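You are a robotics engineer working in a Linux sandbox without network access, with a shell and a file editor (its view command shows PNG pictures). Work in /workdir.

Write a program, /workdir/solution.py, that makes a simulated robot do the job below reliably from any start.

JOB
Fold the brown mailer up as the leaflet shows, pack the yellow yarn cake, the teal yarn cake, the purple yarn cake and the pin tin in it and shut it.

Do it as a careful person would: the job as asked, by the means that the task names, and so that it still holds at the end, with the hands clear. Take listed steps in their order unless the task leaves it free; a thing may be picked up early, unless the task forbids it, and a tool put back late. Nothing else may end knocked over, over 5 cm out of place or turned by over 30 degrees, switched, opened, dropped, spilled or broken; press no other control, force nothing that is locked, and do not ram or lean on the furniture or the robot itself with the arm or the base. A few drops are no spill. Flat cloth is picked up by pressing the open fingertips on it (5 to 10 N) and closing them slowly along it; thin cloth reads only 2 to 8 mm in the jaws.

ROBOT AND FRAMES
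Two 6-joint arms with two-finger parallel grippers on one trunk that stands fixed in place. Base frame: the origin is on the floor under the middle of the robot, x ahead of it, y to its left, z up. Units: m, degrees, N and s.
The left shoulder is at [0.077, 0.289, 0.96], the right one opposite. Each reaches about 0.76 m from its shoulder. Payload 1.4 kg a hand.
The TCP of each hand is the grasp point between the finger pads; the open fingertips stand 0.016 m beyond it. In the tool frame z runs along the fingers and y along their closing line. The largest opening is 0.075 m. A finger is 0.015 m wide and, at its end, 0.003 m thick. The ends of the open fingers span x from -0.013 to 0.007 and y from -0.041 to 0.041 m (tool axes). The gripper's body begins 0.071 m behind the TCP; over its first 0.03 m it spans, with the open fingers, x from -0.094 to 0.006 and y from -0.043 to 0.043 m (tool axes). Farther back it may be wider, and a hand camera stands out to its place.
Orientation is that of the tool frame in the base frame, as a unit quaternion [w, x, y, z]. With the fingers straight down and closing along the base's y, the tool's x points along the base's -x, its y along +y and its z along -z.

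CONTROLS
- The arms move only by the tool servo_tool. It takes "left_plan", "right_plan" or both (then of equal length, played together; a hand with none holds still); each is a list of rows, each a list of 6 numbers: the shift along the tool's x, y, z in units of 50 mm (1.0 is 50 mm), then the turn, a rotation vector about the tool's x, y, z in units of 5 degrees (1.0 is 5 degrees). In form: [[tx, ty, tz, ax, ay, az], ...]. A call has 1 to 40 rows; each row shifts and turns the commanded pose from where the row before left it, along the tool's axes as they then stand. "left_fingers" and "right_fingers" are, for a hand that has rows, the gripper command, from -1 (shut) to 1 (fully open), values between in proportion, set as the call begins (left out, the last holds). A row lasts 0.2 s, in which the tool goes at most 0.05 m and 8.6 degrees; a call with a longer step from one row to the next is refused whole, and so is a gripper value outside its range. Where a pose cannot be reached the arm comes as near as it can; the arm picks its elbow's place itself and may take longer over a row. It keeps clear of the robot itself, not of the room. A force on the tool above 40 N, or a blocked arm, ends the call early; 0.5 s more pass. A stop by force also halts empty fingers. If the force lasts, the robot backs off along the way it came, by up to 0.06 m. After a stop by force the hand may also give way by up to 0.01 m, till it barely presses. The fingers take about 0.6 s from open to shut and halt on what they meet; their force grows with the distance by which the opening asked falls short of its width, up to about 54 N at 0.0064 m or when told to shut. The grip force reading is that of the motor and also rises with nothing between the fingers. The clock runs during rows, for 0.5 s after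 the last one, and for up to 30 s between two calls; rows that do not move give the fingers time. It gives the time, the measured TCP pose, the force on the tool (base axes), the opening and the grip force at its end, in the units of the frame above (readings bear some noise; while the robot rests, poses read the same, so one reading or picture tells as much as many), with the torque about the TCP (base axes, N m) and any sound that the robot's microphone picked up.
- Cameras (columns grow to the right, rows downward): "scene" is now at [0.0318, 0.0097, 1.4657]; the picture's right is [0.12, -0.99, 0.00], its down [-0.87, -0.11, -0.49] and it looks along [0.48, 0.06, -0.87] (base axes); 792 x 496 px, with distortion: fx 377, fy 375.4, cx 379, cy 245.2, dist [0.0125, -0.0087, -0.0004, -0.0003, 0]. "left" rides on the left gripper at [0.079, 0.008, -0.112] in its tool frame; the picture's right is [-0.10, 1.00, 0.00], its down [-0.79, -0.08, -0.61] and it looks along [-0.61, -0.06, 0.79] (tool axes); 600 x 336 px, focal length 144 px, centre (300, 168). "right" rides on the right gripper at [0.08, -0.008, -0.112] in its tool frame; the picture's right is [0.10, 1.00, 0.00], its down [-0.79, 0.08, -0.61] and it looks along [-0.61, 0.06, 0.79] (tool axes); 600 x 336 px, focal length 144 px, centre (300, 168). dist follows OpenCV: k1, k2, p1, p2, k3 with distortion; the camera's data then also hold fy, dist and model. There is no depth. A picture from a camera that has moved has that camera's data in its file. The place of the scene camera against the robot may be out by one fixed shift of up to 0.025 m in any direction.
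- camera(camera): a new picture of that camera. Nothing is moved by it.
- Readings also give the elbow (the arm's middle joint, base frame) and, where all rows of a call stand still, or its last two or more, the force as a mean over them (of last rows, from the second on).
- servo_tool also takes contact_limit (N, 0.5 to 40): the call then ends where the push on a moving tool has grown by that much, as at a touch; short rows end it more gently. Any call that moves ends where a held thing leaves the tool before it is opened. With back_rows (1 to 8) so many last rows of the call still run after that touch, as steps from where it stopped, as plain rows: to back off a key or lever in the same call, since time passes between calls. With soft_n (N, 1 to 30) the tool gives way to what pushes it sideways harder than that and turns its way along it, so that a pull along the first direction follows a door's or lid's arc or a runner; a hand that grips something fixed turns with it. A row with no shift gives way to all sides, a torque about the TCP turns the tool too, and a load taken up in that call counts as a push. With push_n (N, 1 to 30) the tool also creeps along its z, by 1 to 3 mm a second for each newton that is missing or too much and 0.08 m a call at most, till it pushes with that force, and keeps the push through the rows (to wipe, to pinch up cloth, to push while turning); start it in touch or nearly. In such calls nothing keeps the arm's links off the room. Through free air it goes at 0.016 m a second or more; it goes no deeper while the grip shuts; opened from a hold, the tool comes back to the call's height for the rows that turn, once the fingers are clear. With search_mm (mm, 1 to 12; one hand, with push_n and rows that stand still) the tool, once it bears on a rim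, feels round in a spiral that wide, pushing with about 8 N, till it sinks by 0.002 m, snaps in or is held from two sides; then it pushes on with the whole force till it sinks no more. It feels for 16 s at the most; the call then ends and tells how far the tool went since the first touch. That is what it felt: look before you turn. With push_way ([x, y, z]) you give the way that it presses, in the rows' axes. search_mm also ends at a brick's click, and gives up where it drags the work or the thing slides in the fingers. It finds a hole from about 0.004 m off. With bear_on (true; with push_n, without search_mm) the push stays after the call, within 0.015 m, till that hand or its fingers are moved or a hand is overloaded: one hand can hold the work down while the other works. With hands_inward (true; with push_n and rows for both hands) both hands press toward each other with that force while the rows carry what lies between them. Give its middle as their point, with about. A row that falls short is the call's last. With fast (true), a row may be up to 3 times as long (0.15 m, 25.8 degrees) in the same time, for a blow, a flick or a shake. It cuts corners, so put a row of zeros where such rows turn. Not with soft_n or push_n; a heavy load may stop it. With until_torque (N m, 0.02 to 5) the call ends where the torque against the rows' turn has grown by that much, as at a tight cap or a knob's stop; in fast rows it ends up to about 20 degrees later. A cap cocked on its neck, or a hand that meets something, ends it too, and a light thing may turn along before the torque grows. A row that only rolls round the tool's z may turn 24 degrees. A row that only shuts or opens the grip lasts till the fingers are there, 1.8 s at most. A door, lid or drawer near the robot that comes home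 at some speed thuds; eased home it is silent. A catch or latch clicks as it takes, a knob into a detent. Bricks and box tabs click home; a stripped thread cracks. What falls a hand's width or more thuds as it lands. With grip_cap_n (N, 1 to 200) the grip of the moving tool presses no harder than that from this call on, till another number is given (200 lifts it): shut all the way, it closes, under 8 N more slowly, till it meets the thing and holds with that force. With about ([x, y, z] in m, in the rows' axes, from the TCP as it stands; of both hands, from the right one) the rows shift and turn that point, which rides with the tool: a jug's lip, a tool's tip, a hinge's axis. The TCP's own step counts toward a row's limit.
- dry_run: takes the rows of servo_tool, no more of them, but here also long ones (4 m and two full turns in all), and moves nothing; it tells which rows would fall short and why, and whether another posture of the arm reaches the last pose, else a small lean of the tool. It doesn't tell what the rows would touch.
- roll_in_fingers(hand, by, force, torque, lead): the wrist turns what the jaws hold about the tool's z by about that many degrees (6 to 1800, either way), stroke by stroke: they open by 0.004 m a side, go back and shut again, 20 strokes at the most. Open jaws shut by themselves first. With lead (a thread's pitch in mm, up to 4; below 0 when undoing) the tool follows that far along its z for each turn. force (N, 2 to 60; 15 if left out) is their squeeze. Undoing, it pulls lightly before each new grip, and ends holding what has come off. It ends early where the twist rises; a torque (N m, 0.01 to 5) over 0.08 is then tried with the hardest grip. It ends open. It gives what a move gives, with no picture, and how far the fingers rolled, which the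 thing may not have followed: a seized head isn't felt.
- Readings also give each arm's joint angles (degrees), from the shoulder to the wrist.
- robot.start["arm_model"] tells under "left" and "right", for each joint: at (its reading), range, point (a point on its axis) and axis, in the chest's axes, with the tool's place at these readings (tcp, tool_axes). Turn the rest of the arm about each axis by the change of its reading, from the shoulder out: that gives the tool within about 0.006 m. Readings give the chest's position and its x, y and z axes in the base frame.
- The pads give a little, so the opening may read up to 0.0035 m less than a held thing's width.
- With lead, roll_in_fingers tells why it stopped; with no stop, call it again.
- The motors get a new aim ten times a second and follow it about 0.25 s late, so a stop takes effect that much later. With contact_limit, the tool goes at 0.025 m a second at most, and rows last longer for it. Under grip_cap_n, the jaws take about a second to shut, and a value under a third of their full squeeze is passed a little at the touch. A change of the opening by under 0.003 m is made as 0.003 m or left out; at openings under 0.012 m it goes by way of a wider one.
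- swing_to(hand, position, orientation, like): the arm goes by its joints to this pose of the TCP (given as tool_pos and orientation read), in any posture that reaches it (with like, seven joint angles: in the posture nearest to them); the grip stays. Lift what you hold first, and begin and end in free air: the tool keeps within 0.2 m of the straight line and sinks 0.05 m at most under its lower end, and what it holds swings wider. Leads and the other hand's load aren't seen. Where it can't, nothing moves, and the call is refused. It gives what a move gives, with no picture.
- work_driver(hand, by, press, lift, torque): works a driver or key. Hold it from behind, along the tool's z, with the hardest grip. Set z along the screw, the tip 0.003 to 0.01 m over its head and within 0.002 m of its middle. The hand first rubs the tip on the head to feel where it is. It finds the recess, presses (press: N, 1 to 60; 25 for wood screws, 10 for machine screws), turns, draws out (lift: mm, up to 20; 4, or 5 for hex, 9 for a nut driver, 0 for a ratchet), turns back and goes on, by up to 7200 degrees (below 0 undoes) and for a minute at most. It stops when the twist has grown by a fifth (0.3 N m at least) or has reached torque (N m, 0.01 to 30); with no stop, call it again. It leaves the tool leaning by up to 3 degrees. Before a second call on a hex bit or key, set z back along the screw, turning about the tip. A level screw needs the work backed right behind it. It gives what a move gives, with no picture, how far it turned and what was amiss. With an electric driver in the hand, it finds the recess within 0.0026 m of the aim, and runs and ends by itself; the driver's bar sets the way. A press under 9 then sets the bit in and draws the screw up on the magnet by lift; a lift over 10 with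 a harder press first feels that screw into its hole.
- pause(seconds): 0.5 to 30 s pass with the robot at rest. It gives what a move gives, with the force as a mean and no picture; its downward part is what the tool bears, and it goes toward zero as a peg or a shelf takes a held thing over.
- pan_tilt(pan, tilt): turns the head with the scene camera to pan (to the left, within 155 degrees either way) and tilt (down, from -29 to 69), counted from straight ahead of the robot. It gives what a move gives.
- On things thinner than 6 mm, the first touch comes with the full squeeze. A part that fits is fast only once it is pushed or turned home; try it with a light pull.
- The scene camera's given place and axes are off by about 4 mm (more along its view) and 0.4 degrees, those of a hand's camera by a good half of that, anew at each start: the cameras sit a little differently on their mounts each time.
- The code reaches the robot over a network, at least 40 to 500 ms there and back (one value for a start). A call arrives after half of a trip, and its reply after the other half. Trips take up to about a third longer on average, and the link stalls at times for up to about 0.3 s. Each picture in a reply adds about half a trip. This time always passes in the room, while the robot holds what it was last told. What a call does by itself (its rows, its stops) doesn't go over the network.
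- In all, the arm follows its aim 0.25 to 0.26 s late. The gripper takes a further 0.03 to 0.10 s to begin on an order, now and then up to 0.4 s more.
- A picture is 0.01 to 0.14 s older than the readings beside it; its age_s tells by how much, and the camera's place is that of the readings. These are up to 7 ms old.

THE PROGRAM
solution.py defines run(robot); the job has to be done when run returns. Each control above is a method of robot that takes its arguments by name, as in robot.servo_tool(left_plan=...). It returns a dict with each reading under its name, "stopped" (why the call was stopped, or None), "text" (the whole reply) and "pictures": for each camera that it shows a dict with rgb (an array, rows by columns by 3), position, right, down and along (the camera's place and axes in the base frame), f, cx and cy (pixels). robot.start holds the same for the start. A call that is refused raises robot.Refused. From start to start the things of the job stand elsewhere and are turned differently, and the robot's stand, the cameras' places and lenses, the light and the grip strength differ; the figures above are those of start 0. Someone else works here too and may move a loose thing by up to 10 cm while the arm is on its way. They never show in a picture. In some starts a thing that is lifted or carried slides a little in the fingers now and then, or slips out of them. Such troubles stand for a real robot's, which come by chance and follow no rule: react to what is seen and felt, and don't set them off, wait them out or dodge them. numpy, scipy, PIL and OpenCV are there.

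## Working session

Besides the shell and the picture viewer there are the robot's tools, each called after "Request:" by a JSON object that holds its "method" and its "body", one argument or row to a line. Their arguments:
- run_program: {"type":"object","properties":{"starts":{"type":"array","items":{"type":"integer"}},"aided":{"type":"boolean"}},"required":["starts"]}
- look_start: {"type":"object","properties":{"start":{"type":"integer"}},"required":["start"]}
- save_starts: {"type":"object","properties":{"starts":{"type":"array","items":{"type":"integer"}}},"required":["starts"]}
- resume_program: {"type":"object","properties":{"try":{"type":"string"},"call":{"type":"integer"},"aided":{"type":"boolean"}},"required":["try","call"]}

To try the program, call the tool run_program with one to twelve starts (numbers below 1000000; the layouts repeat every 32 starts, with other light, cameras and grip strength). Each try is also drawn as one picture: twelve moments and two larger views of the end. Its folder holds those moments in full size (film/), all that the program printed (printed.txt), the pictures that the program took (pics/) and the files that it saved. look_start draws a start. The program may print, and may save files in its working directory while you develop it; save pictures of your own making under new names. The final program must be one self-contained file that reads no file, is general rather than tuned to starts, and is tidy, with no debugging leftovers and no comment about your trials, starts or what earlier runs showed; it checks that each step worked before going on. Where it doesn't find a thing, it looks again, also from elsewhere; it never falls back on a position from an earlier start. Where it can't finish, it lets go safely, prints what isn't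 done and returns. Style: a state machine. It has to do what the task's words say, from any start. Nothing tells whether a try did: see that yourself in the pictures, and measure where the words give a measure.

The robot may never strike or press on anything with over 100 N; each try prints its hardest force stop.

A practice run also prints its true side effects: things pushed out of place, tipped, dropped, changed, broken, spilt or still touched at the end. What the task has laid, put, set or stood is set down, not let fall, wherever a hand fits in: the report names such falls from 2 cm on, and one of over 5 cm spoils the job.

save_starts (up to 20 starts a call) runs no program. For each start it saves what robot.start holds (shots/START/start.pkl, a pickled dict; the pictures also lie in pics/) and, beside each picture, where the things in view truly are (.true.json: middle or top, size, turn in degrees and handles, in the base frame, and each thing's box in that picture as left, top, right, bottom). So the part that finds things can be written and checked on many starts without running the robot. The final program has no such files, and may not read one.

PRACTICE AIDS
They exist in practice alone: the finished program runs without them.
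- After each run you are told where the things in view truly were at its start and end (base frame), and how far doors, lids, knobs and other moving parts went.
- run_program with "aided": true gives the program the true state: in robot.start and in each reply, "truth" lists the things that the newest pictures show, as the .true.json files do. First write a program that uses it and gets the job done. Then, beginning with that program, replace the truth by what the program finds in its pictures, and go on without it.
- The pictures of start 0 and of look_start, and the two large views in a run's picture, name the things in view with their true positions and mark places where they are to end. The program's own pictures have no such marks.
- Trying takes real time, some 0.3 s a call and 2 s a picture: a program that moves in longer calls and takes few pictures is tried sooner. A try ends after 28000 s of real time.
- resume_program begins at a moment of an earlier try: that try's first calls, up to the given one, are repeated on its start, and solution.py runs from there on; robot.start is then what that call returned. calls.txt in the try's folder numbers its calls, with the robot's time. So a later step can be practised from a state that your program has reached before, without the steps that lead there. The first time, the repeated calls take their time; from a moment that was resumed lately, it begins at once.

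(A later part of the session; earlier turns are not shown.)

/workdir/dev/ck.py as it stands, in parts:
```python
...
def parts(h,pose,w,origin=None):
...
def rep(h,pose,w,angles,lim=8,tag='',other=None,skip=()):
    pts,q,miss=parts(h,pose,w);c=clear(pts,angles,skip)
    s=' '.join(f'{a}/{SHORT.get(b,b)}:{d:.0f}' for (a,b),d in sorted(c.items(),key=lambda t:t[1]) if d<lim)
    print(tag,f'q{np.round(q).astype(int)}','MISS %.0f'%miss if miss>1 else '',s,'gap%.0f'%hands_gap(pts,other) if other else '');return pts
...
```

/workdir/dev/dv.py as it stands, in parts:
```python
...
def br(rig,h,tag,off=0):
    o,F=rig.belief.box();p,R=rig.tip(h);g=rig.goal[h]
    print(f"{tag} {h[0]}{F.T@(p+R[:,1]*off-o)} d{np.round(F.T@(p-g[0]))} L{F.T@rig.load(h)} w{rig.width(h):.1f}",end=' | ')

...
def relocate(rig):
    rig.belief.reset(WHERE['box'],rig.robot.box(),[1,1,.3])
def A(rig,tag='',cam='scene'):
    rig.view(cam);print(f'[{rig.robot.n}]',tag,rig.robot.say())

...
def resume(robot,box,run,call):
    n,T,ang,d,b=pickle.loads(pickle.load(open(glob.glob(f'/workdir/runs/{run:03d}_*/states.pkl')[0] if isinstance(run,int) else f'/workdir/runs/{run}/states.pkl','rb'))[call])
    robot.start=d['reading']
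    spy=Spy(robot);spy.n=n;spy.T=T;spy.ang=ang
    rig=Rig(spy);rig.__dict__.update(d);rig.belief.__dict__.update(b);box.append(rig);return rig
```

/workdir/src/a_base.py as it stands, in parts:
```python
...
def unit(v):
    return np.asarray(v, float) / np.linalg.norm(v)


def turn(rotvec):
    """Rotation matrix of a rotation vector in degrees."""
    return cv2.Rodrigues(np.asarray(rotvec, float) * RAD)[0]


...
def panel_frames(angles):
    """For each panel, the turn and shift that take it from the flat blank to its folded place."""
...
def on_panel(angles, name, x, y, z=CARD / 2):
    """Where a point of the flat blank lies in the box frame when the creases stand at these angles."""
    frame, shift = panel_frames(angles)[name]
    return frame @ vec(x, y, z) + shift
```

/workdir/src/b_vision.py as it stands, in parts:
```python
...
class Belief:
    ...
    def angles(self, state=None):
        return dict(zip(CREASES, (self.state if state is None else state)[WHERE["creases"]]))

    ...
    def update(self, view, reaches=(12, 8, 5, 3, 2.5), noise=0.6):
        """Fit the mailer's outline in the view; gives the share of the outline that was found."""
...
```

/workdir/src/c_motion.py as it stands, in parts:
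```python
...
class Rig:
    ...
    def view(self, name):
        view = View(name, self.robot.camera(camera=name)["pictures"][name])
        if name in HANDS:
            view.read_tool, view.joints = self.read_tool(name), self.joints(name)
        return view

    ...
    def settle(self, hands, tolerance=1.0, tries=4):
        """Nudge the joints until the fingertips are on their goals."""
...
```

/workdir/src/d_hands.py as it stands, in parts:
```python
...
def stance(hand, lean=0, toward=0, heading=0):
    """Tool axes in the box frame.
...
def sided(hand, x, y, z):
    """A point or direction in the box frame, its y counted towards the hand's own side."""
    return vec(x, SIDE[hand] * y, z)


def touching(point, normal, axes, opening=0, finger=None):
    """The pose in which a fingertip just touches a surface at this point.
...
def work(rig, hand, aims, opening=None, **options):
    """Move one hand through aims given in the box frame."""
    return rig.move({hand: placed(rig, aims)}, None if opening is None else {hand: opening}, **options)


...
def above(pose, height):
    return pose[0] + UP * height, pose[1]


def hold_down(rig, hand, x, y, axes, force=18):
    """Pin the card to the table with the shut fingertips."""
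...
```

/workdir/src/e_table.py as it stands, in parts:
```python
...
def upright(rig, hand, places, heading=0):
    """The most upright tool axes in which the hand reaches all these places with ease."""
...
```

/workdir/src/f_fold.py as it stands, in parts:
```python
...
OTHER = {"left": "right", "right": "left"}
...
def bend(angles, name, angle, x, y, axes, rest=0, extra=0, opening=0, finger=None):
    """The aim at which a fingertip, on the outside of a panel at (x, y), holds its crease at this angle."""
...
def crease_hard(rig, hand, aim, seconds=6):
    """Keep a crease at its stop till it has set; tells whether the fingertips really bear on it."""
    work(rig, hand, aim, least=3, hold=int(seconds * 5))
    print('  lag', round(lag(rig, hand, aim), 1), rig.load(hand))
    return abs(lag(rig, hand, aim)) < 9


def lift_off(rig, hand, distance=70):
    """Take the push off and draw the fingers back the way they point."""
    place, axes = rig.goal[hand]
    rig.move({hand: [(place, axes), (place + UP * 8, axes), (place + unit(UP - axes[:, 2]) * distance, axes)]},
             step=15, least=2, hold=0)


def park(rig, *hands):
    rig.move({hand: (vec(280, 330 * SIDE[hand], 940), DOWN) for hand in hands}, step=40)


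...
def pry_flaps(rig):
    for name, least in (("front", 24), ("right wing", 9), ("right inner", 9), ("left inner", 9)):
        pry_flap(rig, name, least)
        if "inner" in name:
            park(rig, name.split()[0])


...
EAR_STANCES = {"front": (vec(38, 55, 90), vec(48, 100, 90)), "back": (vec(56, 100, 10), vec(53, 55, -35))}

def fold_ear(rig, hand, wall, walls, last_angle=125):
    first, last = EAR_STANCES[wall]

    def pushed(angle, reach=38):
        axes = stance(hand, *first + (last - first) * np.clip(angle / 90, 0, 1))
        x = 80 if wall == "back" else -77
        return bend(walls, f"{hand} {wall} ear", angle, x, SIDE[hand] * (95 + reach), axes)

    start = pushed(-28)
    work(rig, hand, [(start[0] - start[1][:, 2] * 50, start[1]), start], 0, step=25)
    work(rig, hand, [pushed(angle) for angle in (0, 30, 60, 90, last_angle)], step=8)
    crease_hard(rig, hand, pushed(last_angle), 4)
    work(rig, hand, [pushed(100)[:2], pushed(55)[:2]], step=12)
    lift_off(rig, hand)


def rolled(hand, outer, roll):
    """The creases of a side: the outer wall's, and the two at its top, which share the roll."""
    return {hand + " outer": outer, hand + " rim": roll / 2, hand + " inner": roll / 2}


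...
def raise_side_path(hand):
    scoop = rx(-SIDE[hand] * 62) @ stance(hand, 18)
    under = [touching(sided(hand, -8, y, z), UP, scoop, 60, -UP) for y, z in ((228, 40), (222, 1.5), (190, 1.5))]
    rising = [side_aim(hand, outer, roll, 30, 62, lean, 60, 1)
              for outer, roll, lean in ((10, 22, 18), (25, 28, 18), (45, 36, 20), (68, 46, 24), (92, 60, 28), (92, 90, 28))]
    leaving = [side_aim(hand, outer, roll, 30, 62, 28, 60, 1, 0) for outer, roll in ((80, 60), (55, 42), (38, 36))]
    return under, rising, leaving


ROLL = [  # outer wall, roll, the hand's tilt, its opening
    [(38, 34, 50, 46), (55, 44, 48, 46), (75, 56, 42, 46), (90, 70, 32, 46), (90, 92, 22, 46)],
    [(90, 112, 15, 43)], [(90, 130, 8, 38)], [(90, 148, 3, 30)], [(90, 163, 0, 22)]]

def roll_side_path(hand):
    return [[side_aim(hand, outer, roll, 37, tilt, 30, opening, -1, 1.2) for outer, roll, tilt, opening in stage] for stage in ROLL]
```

Request:
{"method": "resume_program", "body": {
  "try": "056_start12",
  "call": 272,
  "aided": true
}}

```text
start 12: the program ran to its end; ended at 689 s after 55 calls; force stops 0; side effects: none; picture: runs/057_start12/film.png
truly, at the start (base frame, m): brown mailer middle [0.384, -0.015, 0.721], turned -78.0 degrees; yellow yarn cake middle [0.503, -0.303, 0.734], turned 29.0 degrees; brown mailer inside top [0.388, -0.015, 0.723], turned -78.0 degrees; teal yarn cake middle [0.309, -0.266, 0.734], turned -35.0 degrees; purple yarn cake middle [0.41, 0.251, 0.734], turned -152.0 degrees; pin tin middle [0.492, 0.182, 0.73], turned 15.0 degrees; brown mailer right front ear middle [0.33, -0.147, 0.721], turned to -0.0 degrees (shut 90.0, open 0.0); brown mailer right wall top middle [0.415, -0.167, 0.721], turned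 to 0.0 degrees (shut 90.0, open 0.0); brown mailer right inner wall middle [0.421, -0.196, 0.721], turned to 0.0 degrees (shut 90.0, open 0.0); brown mailer right outer wall middle [0.409, -0.138, 0.721], turned to -0.0 degrees (shut 90.0, open 0.0); brown mailer right back ear middle [0.485, -0.116, 0.721], turned to 0.0 degrees (shut 90.0, open 0.0); brown mailer front wall middle [0.305, -0.031, 0.721], turned to 0.0 degrees (shut 90.0, open 0.0); brown mailer back wall middle [0.463, 0.001, 0.721], turned to -0.0 degrees (shut 90.0, open 0.0); brown mailer right lid wing middle [0.562, -0.087, 0.721], turned to 0.0 degrees (shut 90.0, open 0.0); brown mailer lid middle [0.54, 0.016, 0.721], turned to -0.0 degrees (shut 90.0, open 0.0); brown mailer left front ear middle [0.283, 0.085, 0.721], turned to -0.0 degrees (shut 90.0, open 0.0)
truly, at the end (base frame, m): brown mailer middle [0.398, -0.017, 0.721], turned -92.0 degrees; yellow yarn cake middle [0.479, -0.276, 0.734], turned 30.0 degrees; brown mailer inside top [0.402, -0.017, 0.723], turned -92.0 degrees; teal yarn cake middle [0.284, -0.328, 0.734], turned -35.0 degrees; purple yarn cake middle [0.301, 0.33, 0.734], turned -152.0 degrees; pin tin middle [0.401, 0.39, 0.73], turned 14.0 degrees; brown mailer left inner wall middle [0.405, 0.164, 0.733], turned to 23.8 degrees (shut 90.0, open 0.0); brown mailer right wall top middle [0.392, -0.148, 0.767], turned to 22.9 degrees (shut 90.0, open 0.0); brown mailer right inner wall middle [0.393, -0.129, 0.786], turned to 66.0 degrees (shut 90.0, open 0.0); brown mailer left wall top middle [0.404, 0.137, 0.722], turned to -0.2 degrees (shut 90.0, open 0.0); brown mailer right front ear middle [0.355, -0.116, 0.752], turned to 75.8 degrees (shut 90.0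, open 0.0); brown mailer left front ear middle [0.363, 0.087, 0.752], turned to 71.0 degrees (shut 90.0, open 0.0); brown mailer right lid wing middle [0.473, -0.126, 0.825], turned to 14.4 degrees (shut 90.0, open 0.0); brown mailer right outer wall middle [0.393, -0.132, 0.743], turned to 52.9 degrees (shut 90.0, open 0.0); brown mailer left outer wall middle [0.403, 0.108, 0.722], turned to 0.7 degrees (shut 90.0, open 0.0); brown mailer left lid wing middle [0.487, 0.085, 0.824], turned to 0.0 degrees (shut 90.0, open 0.0)
truly, parts that move: brown mailer right front ear turns from 90 (shut) to 0 (open) degrees: -0 at the start, -6.1 to 125.1 on the way, 75.8 at the end; brown mailer right wall top turns from 90 (shut) to 0 (open) degrees: 0 at the start, -0.2 to 45 on the way, 22.9 at the end; brown mailer right inner wall turns from 90 (shut) to 0 (open) degrees: 0 at the start, 0 to 113.9 on the way, 66 at the end; brown mailer right outer wall turns from 90 (shut) to 0 (open) degrees: -0 at the start, -0.2 to 94.9 on the way, 52.9 at the end; brown mailer right back ear turns from 90 (shut) to 0 (open) degrees: 0 at the start, -6.6 to 124.7 on the way, 74.7 at the end; brown mailer front wall turns from 90 (shut) to 0 (open) degrees: 0 at the start, 0 to 137.6 on the way, 75 at the end; brown mailer back wall turns from 90 (shut) to 0 (open) degrees: -0 at the start, -0 to 137.8 on the way, 73.4 at the end; brown mailer right lid wing turns from 90 (shut) to 0 (open) degrees: 0 at the start, 0 to 29.9 on the way, 14.4 at the end
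.] L[ 1.8  2.7 -1.9] w59.5 | [291]  box[408. -18.   2.] z1 t0 front:74 back:70 Lfe:71 Lbe:72 Ro:95 Rr:35 Ri:46 Rfe:107 Rbe:104
l r[  -8.1 -141.    93.4] d[-0.  1. -2.] L[-1.7 -1.6  0.2] w59.8 | [295]  box[408. -18.   2.] z1 t0 front:73 back:70 Lfe:71 Lbe:72 Ro:53 Rr:18 Ri:24 Rfe:75 Rbe:73
[297] between box[408. -18.   2.] z1 t0 front:73 back:70 Lfe:71 Lbe:72 Ro:53 Rr:18 Ri:24 Rfe:75
(38, 34) r[ -10.9 -172.4   56.3] d[-3.  3.  2.] L[ 1.1  1.5 -0.9] w45.8 | [300]  box[408. -18.   2.] z1 t0 front:73 back:70 Lfe:71 Lbe:72 Ro:53 Rr:18 Ri:24 Rfe:75 Rbe:73
(55, 44) r[  -8.9 -144.    72.1] d[-1.  2.  1.] L[ 0.8  1.9 -1.8] w45.8 | [302]  box[408. -18.   2.] z1 t0 front:73 back:70 Lfe:71 Lbe:72 Ro:56 Rr:18 Ri:24 Rfe:76 Rbe:74
(75, 56) r[ -10.9 -107.3   73.4] d[-3.  1. -1.] L[ 1.1  1.8 -1.9] w45.8 | [304]  box[408. -18.   2.] z1 t0 front:73 back:70 Lfe:71 Lbe:72 Ro:80 Rr:21 Ri:27 Rfe:86 Rbe:85
(90, 70) r[ -9.4 -82.8  63.5] d[-1. -1. -1.] L[ 1.5  1.9 -3.4] w45.8 | [306]  box[408. -18.   2.] z1 t0 front:73 back:70 Lfe:71 Lbe:72 Ro:92 Rr:29 Ri:38 Rfe:95 Rbe:96
(90, 92) r[ -8.3 -79.2  54.2] d[-0. -0.  0.] L[ 1.6  1.3 -5. ] w45.8 | [308]  box[408. -18.   2.] z1 t0 front:73 back:70 Lfe:71 Lbe:72 Ro:93 Rr:38 Ri:48 Rfe:98 Rbe:99
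(90, 112) r[ -7.5 -78.   45.3] d[0. 1. 2.] L[ 0.7 -0.  -3.6] w42.7 | [310]  box[408. -18.   2.] z1 t0 front:74 back:70 Lfe:71 Lbe:72 Ro:93 Rr:44 Ri:62 Rfe:99 Rbe:100
(90, 130) r[ -5.  -80.   38.7] d[3. 1. 4.] L[ 0.9 -0.4 -3.8] w37.8 | [312]  box[408. -18.   2.] z1 t0 front:74 back:70 Lfe:71 Lbe:72 Ro:92 Rr:45 Ri:77 Rfe:98 Rbe:98
(90, 148) r[ -4.7 -83.6  36.3] d[ 3.  1. 10.] L[ 2.9 -0.  -7.2] w28.7 | [314]  box[408. -18.   2.] z1 t0 front:74 back:70 Lfe:71 Lbe:72 Ro:92 Rr:35 Ri:100 Rfe:97 Rbe:97
(90, 163) r[ -4.7 -86.4  35.4] d[ 3.  3. 14.] L[ 4.3 -0.3 -9. ] w24.1 | [316]  box[408. -18.   2.] z1 t0 front:74 back:71 Lfe:71 Lbe:72 Ro:91 Rr:32 Ri:110 Rfe:93 Rbe:93
crimp r[ -4.4 -86.8  35.3] d[ 4.  8. 15.] L[  7.1   1.4 -14.5] w24.1 | [320]  box[408. -17.   2.] z1 t0 front:74 back:72 Lfe:71 Lbe:72 Ro:91 Rr:33 Ri:110 Rfe:92 Rbe:92 Rw:14
[323] open box[408. -17.   2.] z1 t0 front:74 back:73 Lfe:71 Lbe:72 Ro:89 Rr:34 Ri:114 Rfe:89 Rbe:89 Rw:14
   ![324] stopped in row 9 (right hand): the held thing left the tool; the commanded pose is now the measured one ['stopped in row 9 (right hand): the held thing left the tool; the commanded pose is now the measured one']
[327] end box[398. -17.  -2.] z1 t0 Lo:1 Li:24 Lfe:71 Ro:53 Rr:23 Ri:66 Rfe:76 Rw:14
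END call 327
```

```bash
cd /workdir; head -8 runs/057_start12/printed.txt | cut -c1-200; python dev/mont.py 57 3 1.2 150,40,450,250 right:9:
```

```text
under r[  -6.5 -176.2   33.6] d[ 2. -1.  2.] L[ 0.8  1.2 -0.8] w59.8 | [279]  box[408. -18.   2.] z1 t0 front:76 back:70 Lfe:71 Lbe:72 Ri:19 Rfe:72 Rbe:72
r r[  -7.2 -168.8   56.4] d[1. 0. 2.] L[0.3 0.7 0.9] w59.8 | [281]  box[408. -18.   2.] z1 t0 front:76 back:70 Lfe:71 Lbe:72 Ro:10 Rr:3 Ri:23 Rfe:72 Rbe:72
r r[  -6.9 -159.    76.7] d[ 1. -1. -1.] L[0.2 1.4 0.5] w59.8 | [283]  box[408. -18.   2.] z1 t0 front:76 back:70 Lfe:71 Lbe:72 Ro:21 Rr:6 Ri:29 Rfe:72 Rbe:72
r r[  -7.8 -134.2  102.6] d[ 0. -1.  1.] L[1.4 2.4 0.3] w59.8 | [285]  box[408. -18.   2.] z1 t0 front:76 back:70 Lfe:71 Lbe:72 Ro:42 Rr:8 Ri:32 Rfe:72 Rbe:72
r r[ -7.8 -95.9 114.5] d[ 0. -1.  0.] L[ 0.8  2.2 -0.8] w59.8 | [287]  box[408. -18.   2.] z1 t0 front:74 back:70 Lfe:71 Lbe:72 Ro:70 Rr:7 Ri:32 Rfe:82 Rw:14
r r[ -9.1 -56.9 105.1] d[-1. -3. -1.] L[ 1.4  3.2 -1.1] w59.8 | [289]  box[408. -18.   2.] z1 t0 front:74 back:70 Lfe:71 Lbe:72 Ro:95 Rr:13 Ri:40 Rfe:106 Rbe:103
r r[ -8.3 -47.5  92.1] d[-0. -1.  2.] L[ 1.8  2.7 -1.9] w59.5 | [291]  box[408. -18.   2.] z1 t0 front:74 back:70 Lfe:71 Lbe:72 Ro:95 Rr:35 Ri:46 Rfe:107 Rbe:104
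l r[  -8.1 -141.    93.4] d[-0.  1. -2.] L[-1.7 -1.6  0.2] w59.8 | [295]  box[408. -18.   2.] z1 t0 front:73 back:70 Lfe:71 Lbe:72 Ro:53 Rr:18 Ri:24 Rfe:75 Rbe:73
/workdir/runs/057_start12 (1080, 1008) 11
```

View /workdir/dev/m.png

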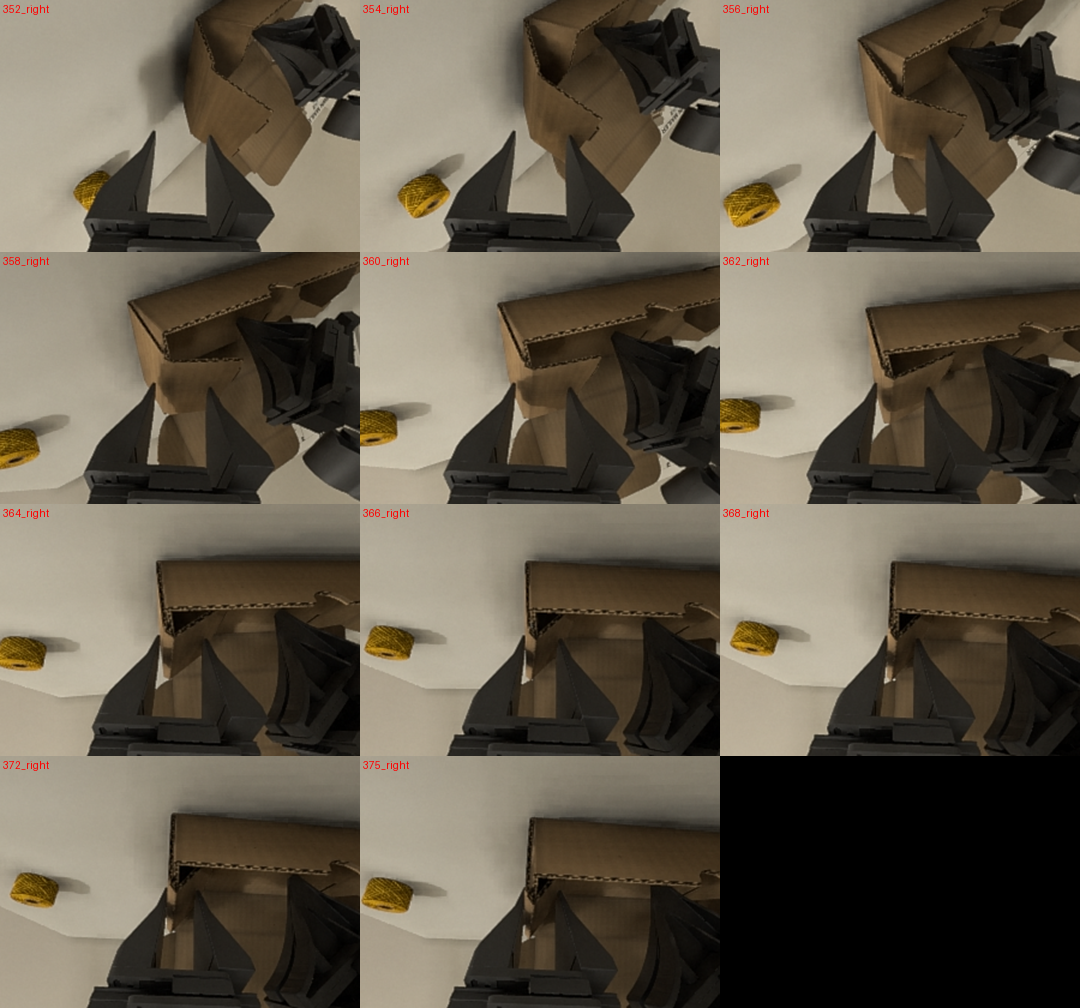

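```bash
cd /workdir; cat > solution.py <<'E'
exec(open('/workdir/dev/dv.py').read())
def F(rig,h,tag,*names):
    rig.view(h);print(tag,[rig.robot.fresh.get(n) for n in names],end=' ')
@dev
def run(robot,box):
    rig=resume(robot,box,56,236);relocate(rig)
    hand='right'
    def pushed(angle, extra=0):
        return bend({}, "front", angle, -54 - 42, -32, stance(hand, 45, np.interp(angle, (60, 100), (55, 90)), 90), 80, extra)
    work(rig, hand, above(pushed(60), 50), 0, step=30)
    hold_down(rig, "left", 10, 25, stance("left", 42, 90, 90))
    work(rig, hand, pushed(60), step=10);F(rig,hand,'rest','front','back')
    for sec,extra in((20,3),(10,9)):
        work(rig, hand, [pushed(angle) for angle in (80, 100, 120, STOP)], step=8)
        work(rig,hand,pushed(STOP,extra),least=3);F(rig,hand,'max','front')
        rig.robot.pause(seconds=sec);F(rig,hand,'max','front')
        work(rig, hand, [pushed(120), pushed(100)[:2], pushed(68)[:2]], step=12);F(rig,hand,'rest','front','back')
        rig.robot.pause(seconds=10);F(rig,hand,'rest','front');print()
    lift_off(rig,hand)
    first, last = EAR_STANCES['front'];walls={'front':83}
    def pe(angle, reach=38):
        axes = stance(hand, *first + (last - first) * np.clip(angle / 90, 0, 1))
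        return bend(walls, f"{hand} front ear", angle, -77, SIDE[hand] * (95 + reach), axes)
    start = pe(-28)
    work(rig, hand, [(start[0] - start[1][:, 2] * 50, start[1]), start], 0, step=25)
    for a in (0,30,60,90,110,125,100,75,55):
        work(rig,hand,pe(a),step=8,hold=0);F(rig,hand,a,'front','right front ear');br(rig,hand,'');print()
    lift_off(rig,hand);F(rig,hand,'end','front','right front ear')
E
```

```text
(no output)
```

Request:
{"method": "resume_program", "body": {
  "try": "056_start12",
  "call": 236,
  "aided": true
}}

```text
start 12: the program ran to its end; ended at 609 s after 46 calls; force stops 0; side effects: yarn box is still touched; picture: runs/058_start12/film.png
truly, at the start (base frame, m): brown mailer middle [0.384, -0.015, 0.721], turned -78.0 degrees; yellow yarn cake middle [0.503, -0.303, 0.734], turned 29.0 degrees; brown mailer inside top [0.388, -0.015, 0.723], turned -78.0 degrees; teal yarn cake middle [0.309, -0.266, 0.734], turned -35.0 degrees; purple yarn cake middle [0.41, 0.251, 0.734], turned -152.0 degrees; pin tin middle [0.492, 0.182, 0.73], turned 15.0 degrees; brown mailer right front ear middle [0.33, -0.147, 0.721], turned to -0.0 degrees (shut 90.0, open 0.0); brown mailer right wall top middle [0.415, -0.167, 0.721], turned to 0.0 degrees (shut 90.0, open 0.0); brown mailer right inner wall middle [0.421, -0.196, 0.721], turned to 0.0 degrees (shut 90.0, open 0.0); brown mailer right outer wall middle [0.409, -0.138, 0.721], turned to -0.0 degrees (shut 90.0, open 0.0); brown mailer right back ear middle [0.485, -0.116, 0.721], turned to 0.0 degrees (shut 90.0, open 0.0); brown mailer front wall middle [0.305, -0.031, 0.721], turned to 0.0 degrees (shut 90.0, open 0.0); brown mailer back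 wall middle [0.463, 0.001, 0.721], turned to -0.0 degrees (shut 90.0, open 0.0); brown mailer right lid wing middle [0.562, -0.087, 0.721], turned to 0.0 degrees (shut 90.0, open 0.0); brown mailer lid middle [0.54, 0.016, 0.721], turned to -0.0 degrees (shut 90.0, open 0.0); brown mailer left front ear middle [0.283, 0.085, 0.721], turned to -0.0 degrees (shut 90.0, open 0.0)
truly, at the end (base frame, m): brown mailer middle [0.412, -0.017, 0.721], turned -85.0 degrees; yellow yarn cake middle [0.47, -0.289, 0.734], turned 30.0 degrees; brown mailer inside top [0.416, -0.017, 0.723], turned -85.0 degrees; teal yarn cake middle [0.284, -0.328, 0.734], turned -35.0 degrees; purple yarn cake middle [0.301, 0.33, 0.734], turned -152.0 degrees; pin tin middle [0.401, 0.39, 0.73], turned 14.0 degrees; brown mailer back wall middle [0.473, -0.012, 0.747], turned to 74.0 degrees (shut 90.0, open 0.0); brown mailer front wall middle [0.352, -0.022, 0.747], turned to 76.9 degrees (shut 90.0, open 0.0); brown mailer left outer wall middle [0.402, 0.108, 0.722], turned to 0.0 degrees (shut 90.0, open 0.0); brown mailer right front ear middle [0.382, -0.123, 0.751], turned to 68.7 degrees (shut 90.0, open 0.0); brown mailer left back ear middle [0.463, 0.106, 0.746], turned to -0.9 degrees (shut 90.0, open 0.0); brown mailer right inner wall middle [0.426, -0.199, 0.73], turned to 19.1 degrees (shut 90.0, open 0.0); brown mailer left front ear middle [0.34, 0.096, 0.745], turned to -5.9 degrees (shut 90.0, open 0.0); brown mailer right wall top middle [0.424, -0.171, 0.722], turned to -0.2 degrees (shut 90.0, open 0.0); brown mailer lid middle [0.495, -0.01, 0.823], turned to -0.2 degrees (shut 90.0, open 0.0); brown mailer right outer wall middle [0.422, -0.142, 0.722], turned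 to 0.2 degrees (shut 90.0, open 0.0)
truly, parts that move: brown mailer right front ear turns from 90 (shut) to 0 (open) degrees: -0 at the start, -17.7 to 131.7 on the way, 68.7 at the end; brown mailer right wall top turns from 90 (shut) to 0 (open) degrees: 0 at the start, -0.2 to 2.1 on the way, -0.2 at the end; brown mailer right inner wall turns from 90 (shut) to 0 (open) degrees: 0 at the start, 0 to 45.6 on the way, 19.1 at the end; brown mailer right outer wall turns from 90 (shut) to 0 (open) degrees: -0 at the start, -0.2 to 0.9 on the way, 0.2 at the end; brown mailer right back ear turns from 90 (shut) to 0 (open) degrees: 0 at the start, -6.6 to 0.1 on the way, -0.9 at the end; brown mailer front wall turns from 90 (shut) to 0 (open) degrees: 0 at the start, 0 to 142.6 on the way, 76.9 at the end; brown mailer back wall turns from 90 (shut) to 0 (open) degrees: -0 at the start, -0 to 137.8 on the way, 74 at the end; brown mailer right lid wing turns from 90 (shut) to 0 (open) degrees: 0 at the start, 0 to 29.9 on the way, 14.5 at the end
rest [80.8, 74.0] max [137.6] max [139.3] rest [83.0, 74.0] rest [83.0] 
max [141.5] max [142.6] rest [85.0, 74.0] rest [85.0] 
0 [85.0, -5.9]  r[ -59.8 -131.1   24.7] d[2. 2. 1.] L[-1.1 -0.7  1.5] w0.0 | 
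30 [86.7, 7.7]  r[ -44.4 -131.9   24.6] d[-1. -1. -1.] L[-0.3 -0.3  1.5] w0.0 | 
60 [92.1, 35.6]  r[ -31.3 -122.8   24.6] d[-4. -3. -3.] L[0.  0.2 2. ] w0.0 | 
90 [85.7, 88.1]  r[ -13.9 -101.5   28.1] d[ 5. -0. -1.] L[-1.   1.1  0.3] w0.0 | 
110 [78.9, 115.6]  r[-21.9 -86.4  28.6] d[-3.  1. -0.] L[0.1 0.9 0.3] w0.0 | 
125 [76.9, 131.2]  r[-25.5 -76.6  27.3] d[-3.  2. -1.] L[-0.5  0.5  0.4] w0.0 | 
100 [76.9, 104.7]  r[-19.1 -91.6  29.2] d[-0.  3.  0.] L[-0.5 -1.   1.7] w0.0 | 
75 [76.9, 76.4]  r[ -21.9 -108.9   29.5] d[0. 3. 1.] L[ 0.6  0.2 -0.5] w0.0 | 
55 [76.9, 68.7]  r[ -30.6 -120.8   28.5] d[-1.  2.  1.] L[ 1.2  0.8 -1.7] w0.0 | 
end [76.9, 68.7] END call 282
```

```bash
cd /workdir; cat >> src/f_fold.py <<'E'


def hold_ears(rig, hand, angles):
    """Press a side's two folded ears down by their top edges: that stands the front and back walls upright."""
    def aim(share, force):
        now = {**angles, **{wall: angles[wall] + (91 - angles[wall]) * share for wall in ("front", "back")}}
        front, back = (on_panel(now, f"{hand} {wall} ear", x, SIDE[hand] * 134) for wall, x in (("front", -95.7), ("back", 95.7)))
        axes = stance(hand, 12, 90, 90)
        axes = turn(np.cross(vec(1, 0, 0), unit(back - front)) / RAD) @ axes
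        return ((front + back) / 2 + UP * 0.5, axes, -force * UP), np.linalg.norm(back - front) - 3

    first, opening = aim(0, 0)
    work(rig, hand, above(first, 40), opening, step=30)
    work(rig, hand, above(first, 6), step=10)
    rig.settle([hand], 1.5, 2)
    work(rig, hand, aim(0, 5)[0], least=3, hold=0)
    for share in (0.33, 0.67, 1):
        work(rig, hand, *aim(share, 5 + 4 * share), least=2, hold=0)
        br(rig,hand,share);A(rig,'',hand)
E
python - <<'E'
s=open('/workdir/src/f_fold.py').read()
s=s.replace("(92, 60, 28), (92, 90, 28))]","(88, 60, 28), (88, 90, 28))]")
s=s.replace('''(90, 70, 32, 46), (90, 92, 22, 46)],
    [(90, 112, 15, 43)], [(90, 130, 8, 38)], [(90, 148, 3, 30)], [(90, 163, 0, 22)]]''','''(88, 70, 32, 48), (88, 92, 22, 48)],
    [(88, 112, 15, 45)], [(88, 130, 8, 40)], [(89, 148, 3, 31)], [(90, 163, 0, 22)]]''').replace("[(38, 34, 50, 46), (55, 44, 48, 46), (75, 56, 42, 46)","[(38, 34, 50, 48), (55, 44, 48, 48), (75, 56, 42, 48)")
open('/workdir/src/f_fold.py','w').write(s)
E
cat > solution.py <<'E'
exec(open('/workdir/dev/dv.py').read())
@dev
def run(robot,box):
    rig=resume(robot,box,57,295)
    h='right';o=OTHER[h]
    lift_off(rig,h);lift_off(rig,o);A(rig,'',o);A(rig,'');relocate(rig)
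    P=roll_side_path(h)
    work(rig,h,(P[0][0][0]-P[0][0][1][:,2]*20,P[0][0][1]),48,step=15)
    hold_ears(rig,o,rig.robot.ang);rig.view('scene')
    for st,ps in zip(ROLL,P):
        for s,p in zip(st,ps): work(rig,h,p,s[3],step=8,hold=1);br(rig,h,s[:2]);A(rig,'',h)
    rig.view('scene');rig.view(o)
    p=(sided(h,-8,94.8,20),stance(h,30))
    work(rig,h,p,0,grip_cap_n=15,hold=8);br(rig,h,'crimp');A(rig,'',h);rig.view('scene')
    work(rig,h,p,24,grip_cap_n=200);A(rig,'open',h)
    lift_off(rig,h);lift_off(rig,o);park(rig,*HANDS);A(rig,'end')
E
```

```text
(no output)
```

Request:
{"method": "resume_program", "body": {
  "try": "057_start12",
  "call": 295,
  "aided": true
}}

```text
start 12: the program ran to its end; ended at 704 s after 46 calls; force stops 0; side effects: yarn box right side is still touched; yarn box right inner is still touched; yarn box left inner is still touched; picture: runs/059_start12/film.png
truly, at the start (base frame, m): brown mailer middle [0.384, -0.015, 0.721], turned -78.0 degrees; yellow yarn cake middle [0.503, -0.303, 0.734], turned 29.0 degrees; brown mailer inside top [0.388, -0.015, 0.723], turned -78.0 degrees; teal yarn cake middle [0.309, -0.266, 0.734], turned -35.0 degrees; purple yarn cake middle [0.41, 0.251, 0.734], turned -152.0 degrees; pin tin middle [0.492, 0.182, 0.73], turned 15.0 degrees; brown mailer right front ear middle [0.33, -0.147, 0.721], turned to -0.0 degrees (shut 90.0, open 0.0); brown mailer right wall top middle [0.415, -0.167, 0.721], turned to 0.0 degrees (shut 90.0, open 0.0); brown mailer right inner wall middle [0.421, -0.196, 0.721], turned to 0.0 degrees (shut 90.0, open 0.0); brown mailer right outer wall middle [0.409, -0.138, 0.721], turned to -0.0 degrees (shut 90.0, open 0.0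); brown mailer right back ear middle [0.485, -0.116, 0.721], turned to 0.0 degrees (shut 90.0, open 0.0); brown mailer front wall middle [0.305, -0.031, 0.721], turned to 0.0 degrees (shut 90.0, open 0.0); brown mailer back wall middle [0.463, 0.001, 0.721], turned to -0.0 degrees (shut 90.0, open 0.0); brown mailer right lid wing middle [0.562, -0.087, 0.721], turned to 0.0 degrees (shut 90.0, open 0.0); brown mailer lid middle [0.54, 0.016, 0.721], turned to -0.0 degrees (shut 90.0, open 0.0); brown mailer left front ear middle [0.283, 0.085, 0.721], turned to -0.0 degrees (shut 90.0, open 0.0)
truly, at the end (base frame, m): brown mailer middle [0.213, -0.266, 0.895], turned -70.0 degrees; brown mailer inside top [0.216, -0.266, 0.892], turned -70.0 degrees; teal yarn cake middle [0.284, -0.328, 0.734], turned -35.0 degrees; purple yarn cake middle [0.301, 0.33, 0.734], turned -152.0 degrees; pin tin middle [0.401, 0.39, 0.73], turned 14.0 degrees; brown mailer right front ear middle [0.255, -0.337, 0.96], turned to 89.1 degrees (shut 90.0, open 0.0); brown mailer right inner wall middle [0.273, -0.322, 0.928], turned to 104.0 degrees (shut 90.0, open 0.0); brown mailer right outer wall middle [0.269, -0.346, 0.93], turned to 88.2 degrees (shut 90.0, open 0.0); brown mailer front wall middle [0.213, -0.249, 0.956], turned to 82.4 degrees (shut 90.0, open 0.0); brown mailer right lid wing middle [0.367, -0.33, 0.887], turned to 14.4 degrees (shut 90.0, open 0.0); brown mailer back wall middle [0.259, -0.264, 0.848], turned to 76.2 degrees (shut 90.0, open 0.0); brown mailer lid middle [0.332, -0.235, 0.855], turned to -0.4 degrees (shut 90.0, open 0.0); brown mailer tuck flap middle [0.402, -0.208, 0.861], turned to 0.1 degrees (shut 90.0, open 0.0); brown mailer left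 front ear middle [0.187, -0.153, 0.91], turned to 57.1 degrees (shut 90.0, open 0.0); brown mailer left back ear middle [0.219, -0.162, 0.839], turned to 58.6 degrees (shut 90.0, open 0.0); brown mailer left outer wall middle [0.173, -0.153, 0.863], turned to 0.9 degrees (shut 90.0, open 0.0)
truly, parts that move: brown mailer right front ear turns from 90 (shut) to 0 (open) degrees: -0 at the start, -0 to 107.3 on the way, 89.1 at the end; brown mailer right wall top turns from 90 (shut) to 0 (open) degrees: 0 at the start, -0.2 to 49.8 on the way, 36.1 at the end; brown mailer right inner wall turns from 90 (shut) to 0 (open) degrees: 0 at the start, 0 to 112.7 on the way, 104 at the end; brown mailer right outer wall turns from 90 (shut) to 0 (open) degrees: -0 at the start, -0 to 94.9 on the way, 88.2 at the end; brown mailer right back ear turns from 90 (shut) to 0 (open) degrees: 0 at the start, 0 to 104.4 on the way, 92.1 at the end; brown mailer front wall turns from 90 (shut) to 0 (open) degrees: 0 at the start, 0 to 91.8 on the way, 82.4 at the end; brown mailer back wall turns from 90 (shut) to 0 (open) degrees: -0 at the start, -0 to 76.2 on the way, 76.2 at the end; brown mailer right lid wing turns from 90 (shut) to 0 (open) degrees: 0 at the start, 0 to 14.4 on the way, 14.4 at the end
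ack:70 Lfe:71 Lbe:72 Rr:18 Ri:24
0.33 l[ -4.2 112.8  46.3] d[-5.  5. -4.] L[ 0.3 -0.4 -6.1] w49.3 | [307]  box[408. -18.   2.] z2 t0 Li:24 Lfe:63 Lbe:66 Ro:48 Rr:18 Ri:24 Rfe:76
0.67 l[ -4.3 118.   42.7] d[-4.  6. -4.] L[ 0.1 -0.6 -7.6] w42.0 | [309]  box[408. -18.   2.] z2 t0 Li:24 Lfe:56 Lbe:61 Ro:44 Rr:18 Ri:24 Rfe:78
1 l[ -4.  123.2  35.6] d[-3.  8. -8.] L[-0.7 -0.6 -6.6] w37.1 | [311]  box[408. -18.   2.] z7 t3 Lo:3 Li:24 Lfe:48 Lbe:56 Ro:44 Rr:18 Ri:24 Rfe:87
(38, 34) r[  -9.9 -171.2   57.4] d[-2.  5.  3.] L[ 0.2 -0.3  0.5] w47.6 | [314]  box[408. -18.   2.] z7 t3 Lo:3 Li:24 Lfe:48 Lbe:56 Ro:44 Rr:18 Ri:24 Rfe:87
(55, 44) r[ -11.6 -143.7   71.4] d[-4.  3.  1.] L[ 0.4  0.9 -0.8] w47.6 | [316]  box[408. -18.   2.] z7 t3 Lo:3 Li:24 Lfe:48 Lbe:57 Ro:55 Rr:18 Ri:24 Rfe:88 Rbe:76
(75, 56) r[ -11.7 -107.7   73.2] d[-4.  1. -0.] L[ 0.5  0.9 -0.7] w47.6 | [318]  box[408. -18.   2.] z6 t3 Lo:2 Li:24 Lfe:48 Lbe:57 Ro:84 Rr:18 Ri:24 Rfe:89 Rbe:87
(88, 70) r[ -8.3 -86.1  66. ] d[-0. -1.  1.] L[ 1.1  1.7 -2.7] w47.6 | [320]  box[408. -18.   3.] z3 t1 Lo:1 Li:24 Lfe:47 Lbe:57 Ro:90 Rr:30 Ri:37 Rfe:90 Rbe:92
(88, 92) r[ -7.1 -83.3  55.6] d[ 1. -1.  1.] L[ 1.3  1.4 -3.7] w47.6 | [322]  box[408. -18.   3.] z1 t0 Lo:1 Li:24 Lfe:47 Lbe:57 Ro:90 Rr:40 Ri:46 Rfe:90 Rbe:94
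(88, 112) r[ -5.2 -80.5  48.1] d[3. 1. 4.] L[ 2.3  1.1 -6. ] w44.8 | [324]  box[408. -18.   3.] z1 t0 Lo:1 Li:24 Lfe:47 Lbe:57 Ro:90 Rr:49 Ri:53 Rfe:90 Rbe:96
(88, 130) r[ -3.2 -80.5  40.6] d[5. 3. 5.] L[ 0.7 -0.6 -3.5] w39.9 | [326]  box[408. -18.   3.] z1 t0 Lo:1 Li:24 Lfe:48 Lbe:57 Ro:90 Rr:50 Ri:69 Rfe:90 Rbe:96
(89, 148) r[ -1.3 -84.1  35.5] d[7. 2. 8.] L[ 1.6 -0.2 -5.2] w31.1 | [328]  box[408. -18.   3.] z1 t0 Lo:1 Li:24 Lfe:48 Lbe:57 Ro:90 Rr:44 Ri:92 Rfe:90 Rbe:94
(90, 163) r[ -1.1 -87.2  33.8] d[ 7.  2. 12.] L[ 2.7 -0.3 -6.9] w23.4 | [330]  box[408. -18.   3.] z1 t0 Lo:1 Li:24 Lfe:48 Lbe:57 Ro:90 Rr:38 Ri:108 Rfe:90 Rbe:92
crimp r[ -0.3 -88.4  33.4] d[ 8.  6. 13.] L[  5.3   1.3 -11.7] w22.7 | [334]  box[409. -18.   3.] z1 t0 Lo:1 Li:24 Lfe:47 Lbe:56 Ro:90 Rr:37 Ri:111 Rfe:90
[337] open box[409. -18.   3.] z1 t0 Lo:1 Li:24 Lfe:47 Lbe:56 Ro:90 Rr:38 Ri:112 Rfe:90
   ![338] stopped in row 2 (right hand): the held thing left the tool; the commanded pose is now the measured one ['stopped in row 2 (right hand): the held thing left the tool; the commanded pose is now the measured one']
[341] end box[ 213. -266.   20.] z175 t72 front:82 back:76 Lfe:57 Lbe:59 Ro:88 Rr:36 Ri:104 Rfe:89 Rw:14
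END call 341
```

```bash
cd /workdir; python - <<'E'
s=open('/workdir/src/f_fold.py').read()
i=s.index('def fold_ear');j=s.index('def rolled')
s=s[:i]+'''EAR_PATH = ((-28, 34), (0, 34), (30, 34), (60, 34), (90, 32), (112, 28), (134, 23), (115, 19), (95, 15), (62, 15))


def ear_aims(hand, wall, walls):
    """The fingertips slide down the ear as they fold it, so that their drag keeps its wall from leaning out."""
    first, last = EAR_STANCES[wall]
    aims = []
    for angle, height in EAR_PATH:
        axes = stance(hand, *first + (last - first) * np.clip(angle / 90, 0, 1))
        x = (54 + height) * (1 if wall == "back" else -1)
        aims.append(bend(walls, f"{hand} {wall} ear", angle, x, SIDE[hand] * 133, axes, rest=0 if len(aims) < 7 else 80))
    return aims


def fold_ear(rig, hand, wall, walls):
    aims = ear_aims(hand, wall, walls)
    work(rig, hand, [(aims[0][0] - aims[0][1][:, 2] * 50, aims[0][1]), aims[0]], 0, step=25)
    work(rig, hand, aims[1:7], step=8, hold=0)
    A(rig,'ear',hand)
    crease_hard(rig, hand, aims[6], 5)
    work(rig, hand, aims[7:], step=8)
    lift_off(rig, hand)


'''+s[j:]
i=s.index('def hold_ears')
s=s[:i]+'''def hold_back_ear(rig, hand, angles):
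    """Pinch a folded back ear and press it down on the floor: that stands the back wall upright."""
    name = hand + " back ear"

    def gripping(back, ear):
        frame, shift = panel_frames({"back": back, name: ear})[name]
        square = panel_frames({"back": 90, name: 90})[name][0]
        return frame @ sided(hand, 54 + 24, 95 + 30, CARD / 2) + shift, frame @ square.T @ stance(hand, 34)

    first = gripping(angles["back"], angles[name])
    work(rig, hand, above(first, 60), 30, step=30)
    work(rig, hand, first, step=10)
    rig.settle([hand], 2, 2)
    work(rig, hand, first, 0, hold=5, grip_cap_n=20)
    br(rig,hand,'pinch');A(rig,'',hand)
    work(rig, hand, [gripping(angles["back"], 90), (*gripping(92, 90), -2 * UP), (*gripping(92, 90), -7 * UP)], step=6, least=2)
    br(rig,hand,'down');A(rig,'',hand)
'''
open('/workdir/src/f_fold.py','w').write(s)
E
cat > /tmp/a.py <<'E'
exec(open('/workdir/dev/ck.py').read())
ORIGIN=vec(400,-22,720)
for h in ('right',):
    o=OTHER[h]
    a0={'front':85,'back':76,'right wing':14,'right inner':20,'left inner':20}
    L=rep(o,touching(sided(o,5,45,3),UP,stance(o,35,90,90)),0,a0,10,'hold')
    for w in ('back','front'):
        for (a,_),p in zip(EAR_PATH,ear_aims(h,w,a0)): rep(h,p[:2],0,{**a0,f'{h} {w} ear':max(a,0)},8,f'{w} {a}',L,(('tip',f'{h} {w} ear'),))
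        a0[f'{h} {w} ear']=80
hand='left';name='left back ear'
a0.update({'left back ear':80,'left front ear':80})
for back,ear,w in((72,75,30),(92,90,3)):
    frame, shift = panel_frames({"back": back, name: ear})[name]
    square = panel_frames({"back": 90, name: 90})[name][0]
    p=frame @ sided(hand, 54 + 24, 95 + 30, CARD / 2) + shift, frame @ square.T @ stance(hand, 34)
    R=parts('right',roll_side_path('right')[1][0][:2],45)[0]
    rep(hand,p,w,{**a0,'back':back,name:ear},12,str(p[0]),R)
E
python /tmp/a.py
```

```text
hold q[ 31  44 106  11  61 -54]  tip/floor:0 
back -28 q[  1  78  48  67  35 -15]   gap162
back 0 q[  0  73  58  64  35 -17]  fing/Rbe:7 gap164
back 30 q[-1 55 94 26 35  7]   gap159
back 60 q[  1  44 119  -8  41  33]   gap145
back 90 q[  6  39 135 -35  53  55]   gap128
back 112 q[  9  40 135 -38  55  58]   gap113
back 134 q[ 11  43 133 -39  56  60]  body/Rw:3 gap100
back 115 q[  9  42 135 -40  55  58]   gap111
back 95 q[  6  43 136 -40  53  56]   gap127
back 62 q[  1  46 121 -14  41  34]  body/Ri:6 fing/Rbe:7 gap153
front -28 q[ 27  14 159 -28  73 -57]   gap104
front 0 q[ 23  15 156 -25  71 -61]   gap107
front 30 q[ 15  19 146 -12  57 -67]   gap116
front 60 q[ 12  27 131   6  48 -72]   gap116
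front 90 q[ 12  37 113  27  42 -77]   gap99
front 112 q[ 14  38 114  24  42 -74]   gap84
front 134 q[ 17  38 115  19  42 -70]  fing/Rfe:6 gap70
front 115 q[ 15  40 114  22  42 -73]  fing/Rfe:4 gap80
front 95 q[ 12  40 113  24  42 -76]  fing/Rfe:3 gap92
front 62 q[ 11  32 130   3  47 -73]  fing/Rfe:1 gap111
[ 33.9 102.8  33.3] q[29 41 99 23 90 15]  fing/lid:0 fing/Lw:0 body/lid:0 body/Lw:0 body/tuck:8 gap123
[23.2 95.  24.4] q[ 38  35 119  -4 111  32]  tip/Lbe:0 fing/Lbe:0 body/lid:0 body/Lw:0 fing/lid:1 fing/Lw:1 body/tuck:6 fing/Lfe:10 gap99
```

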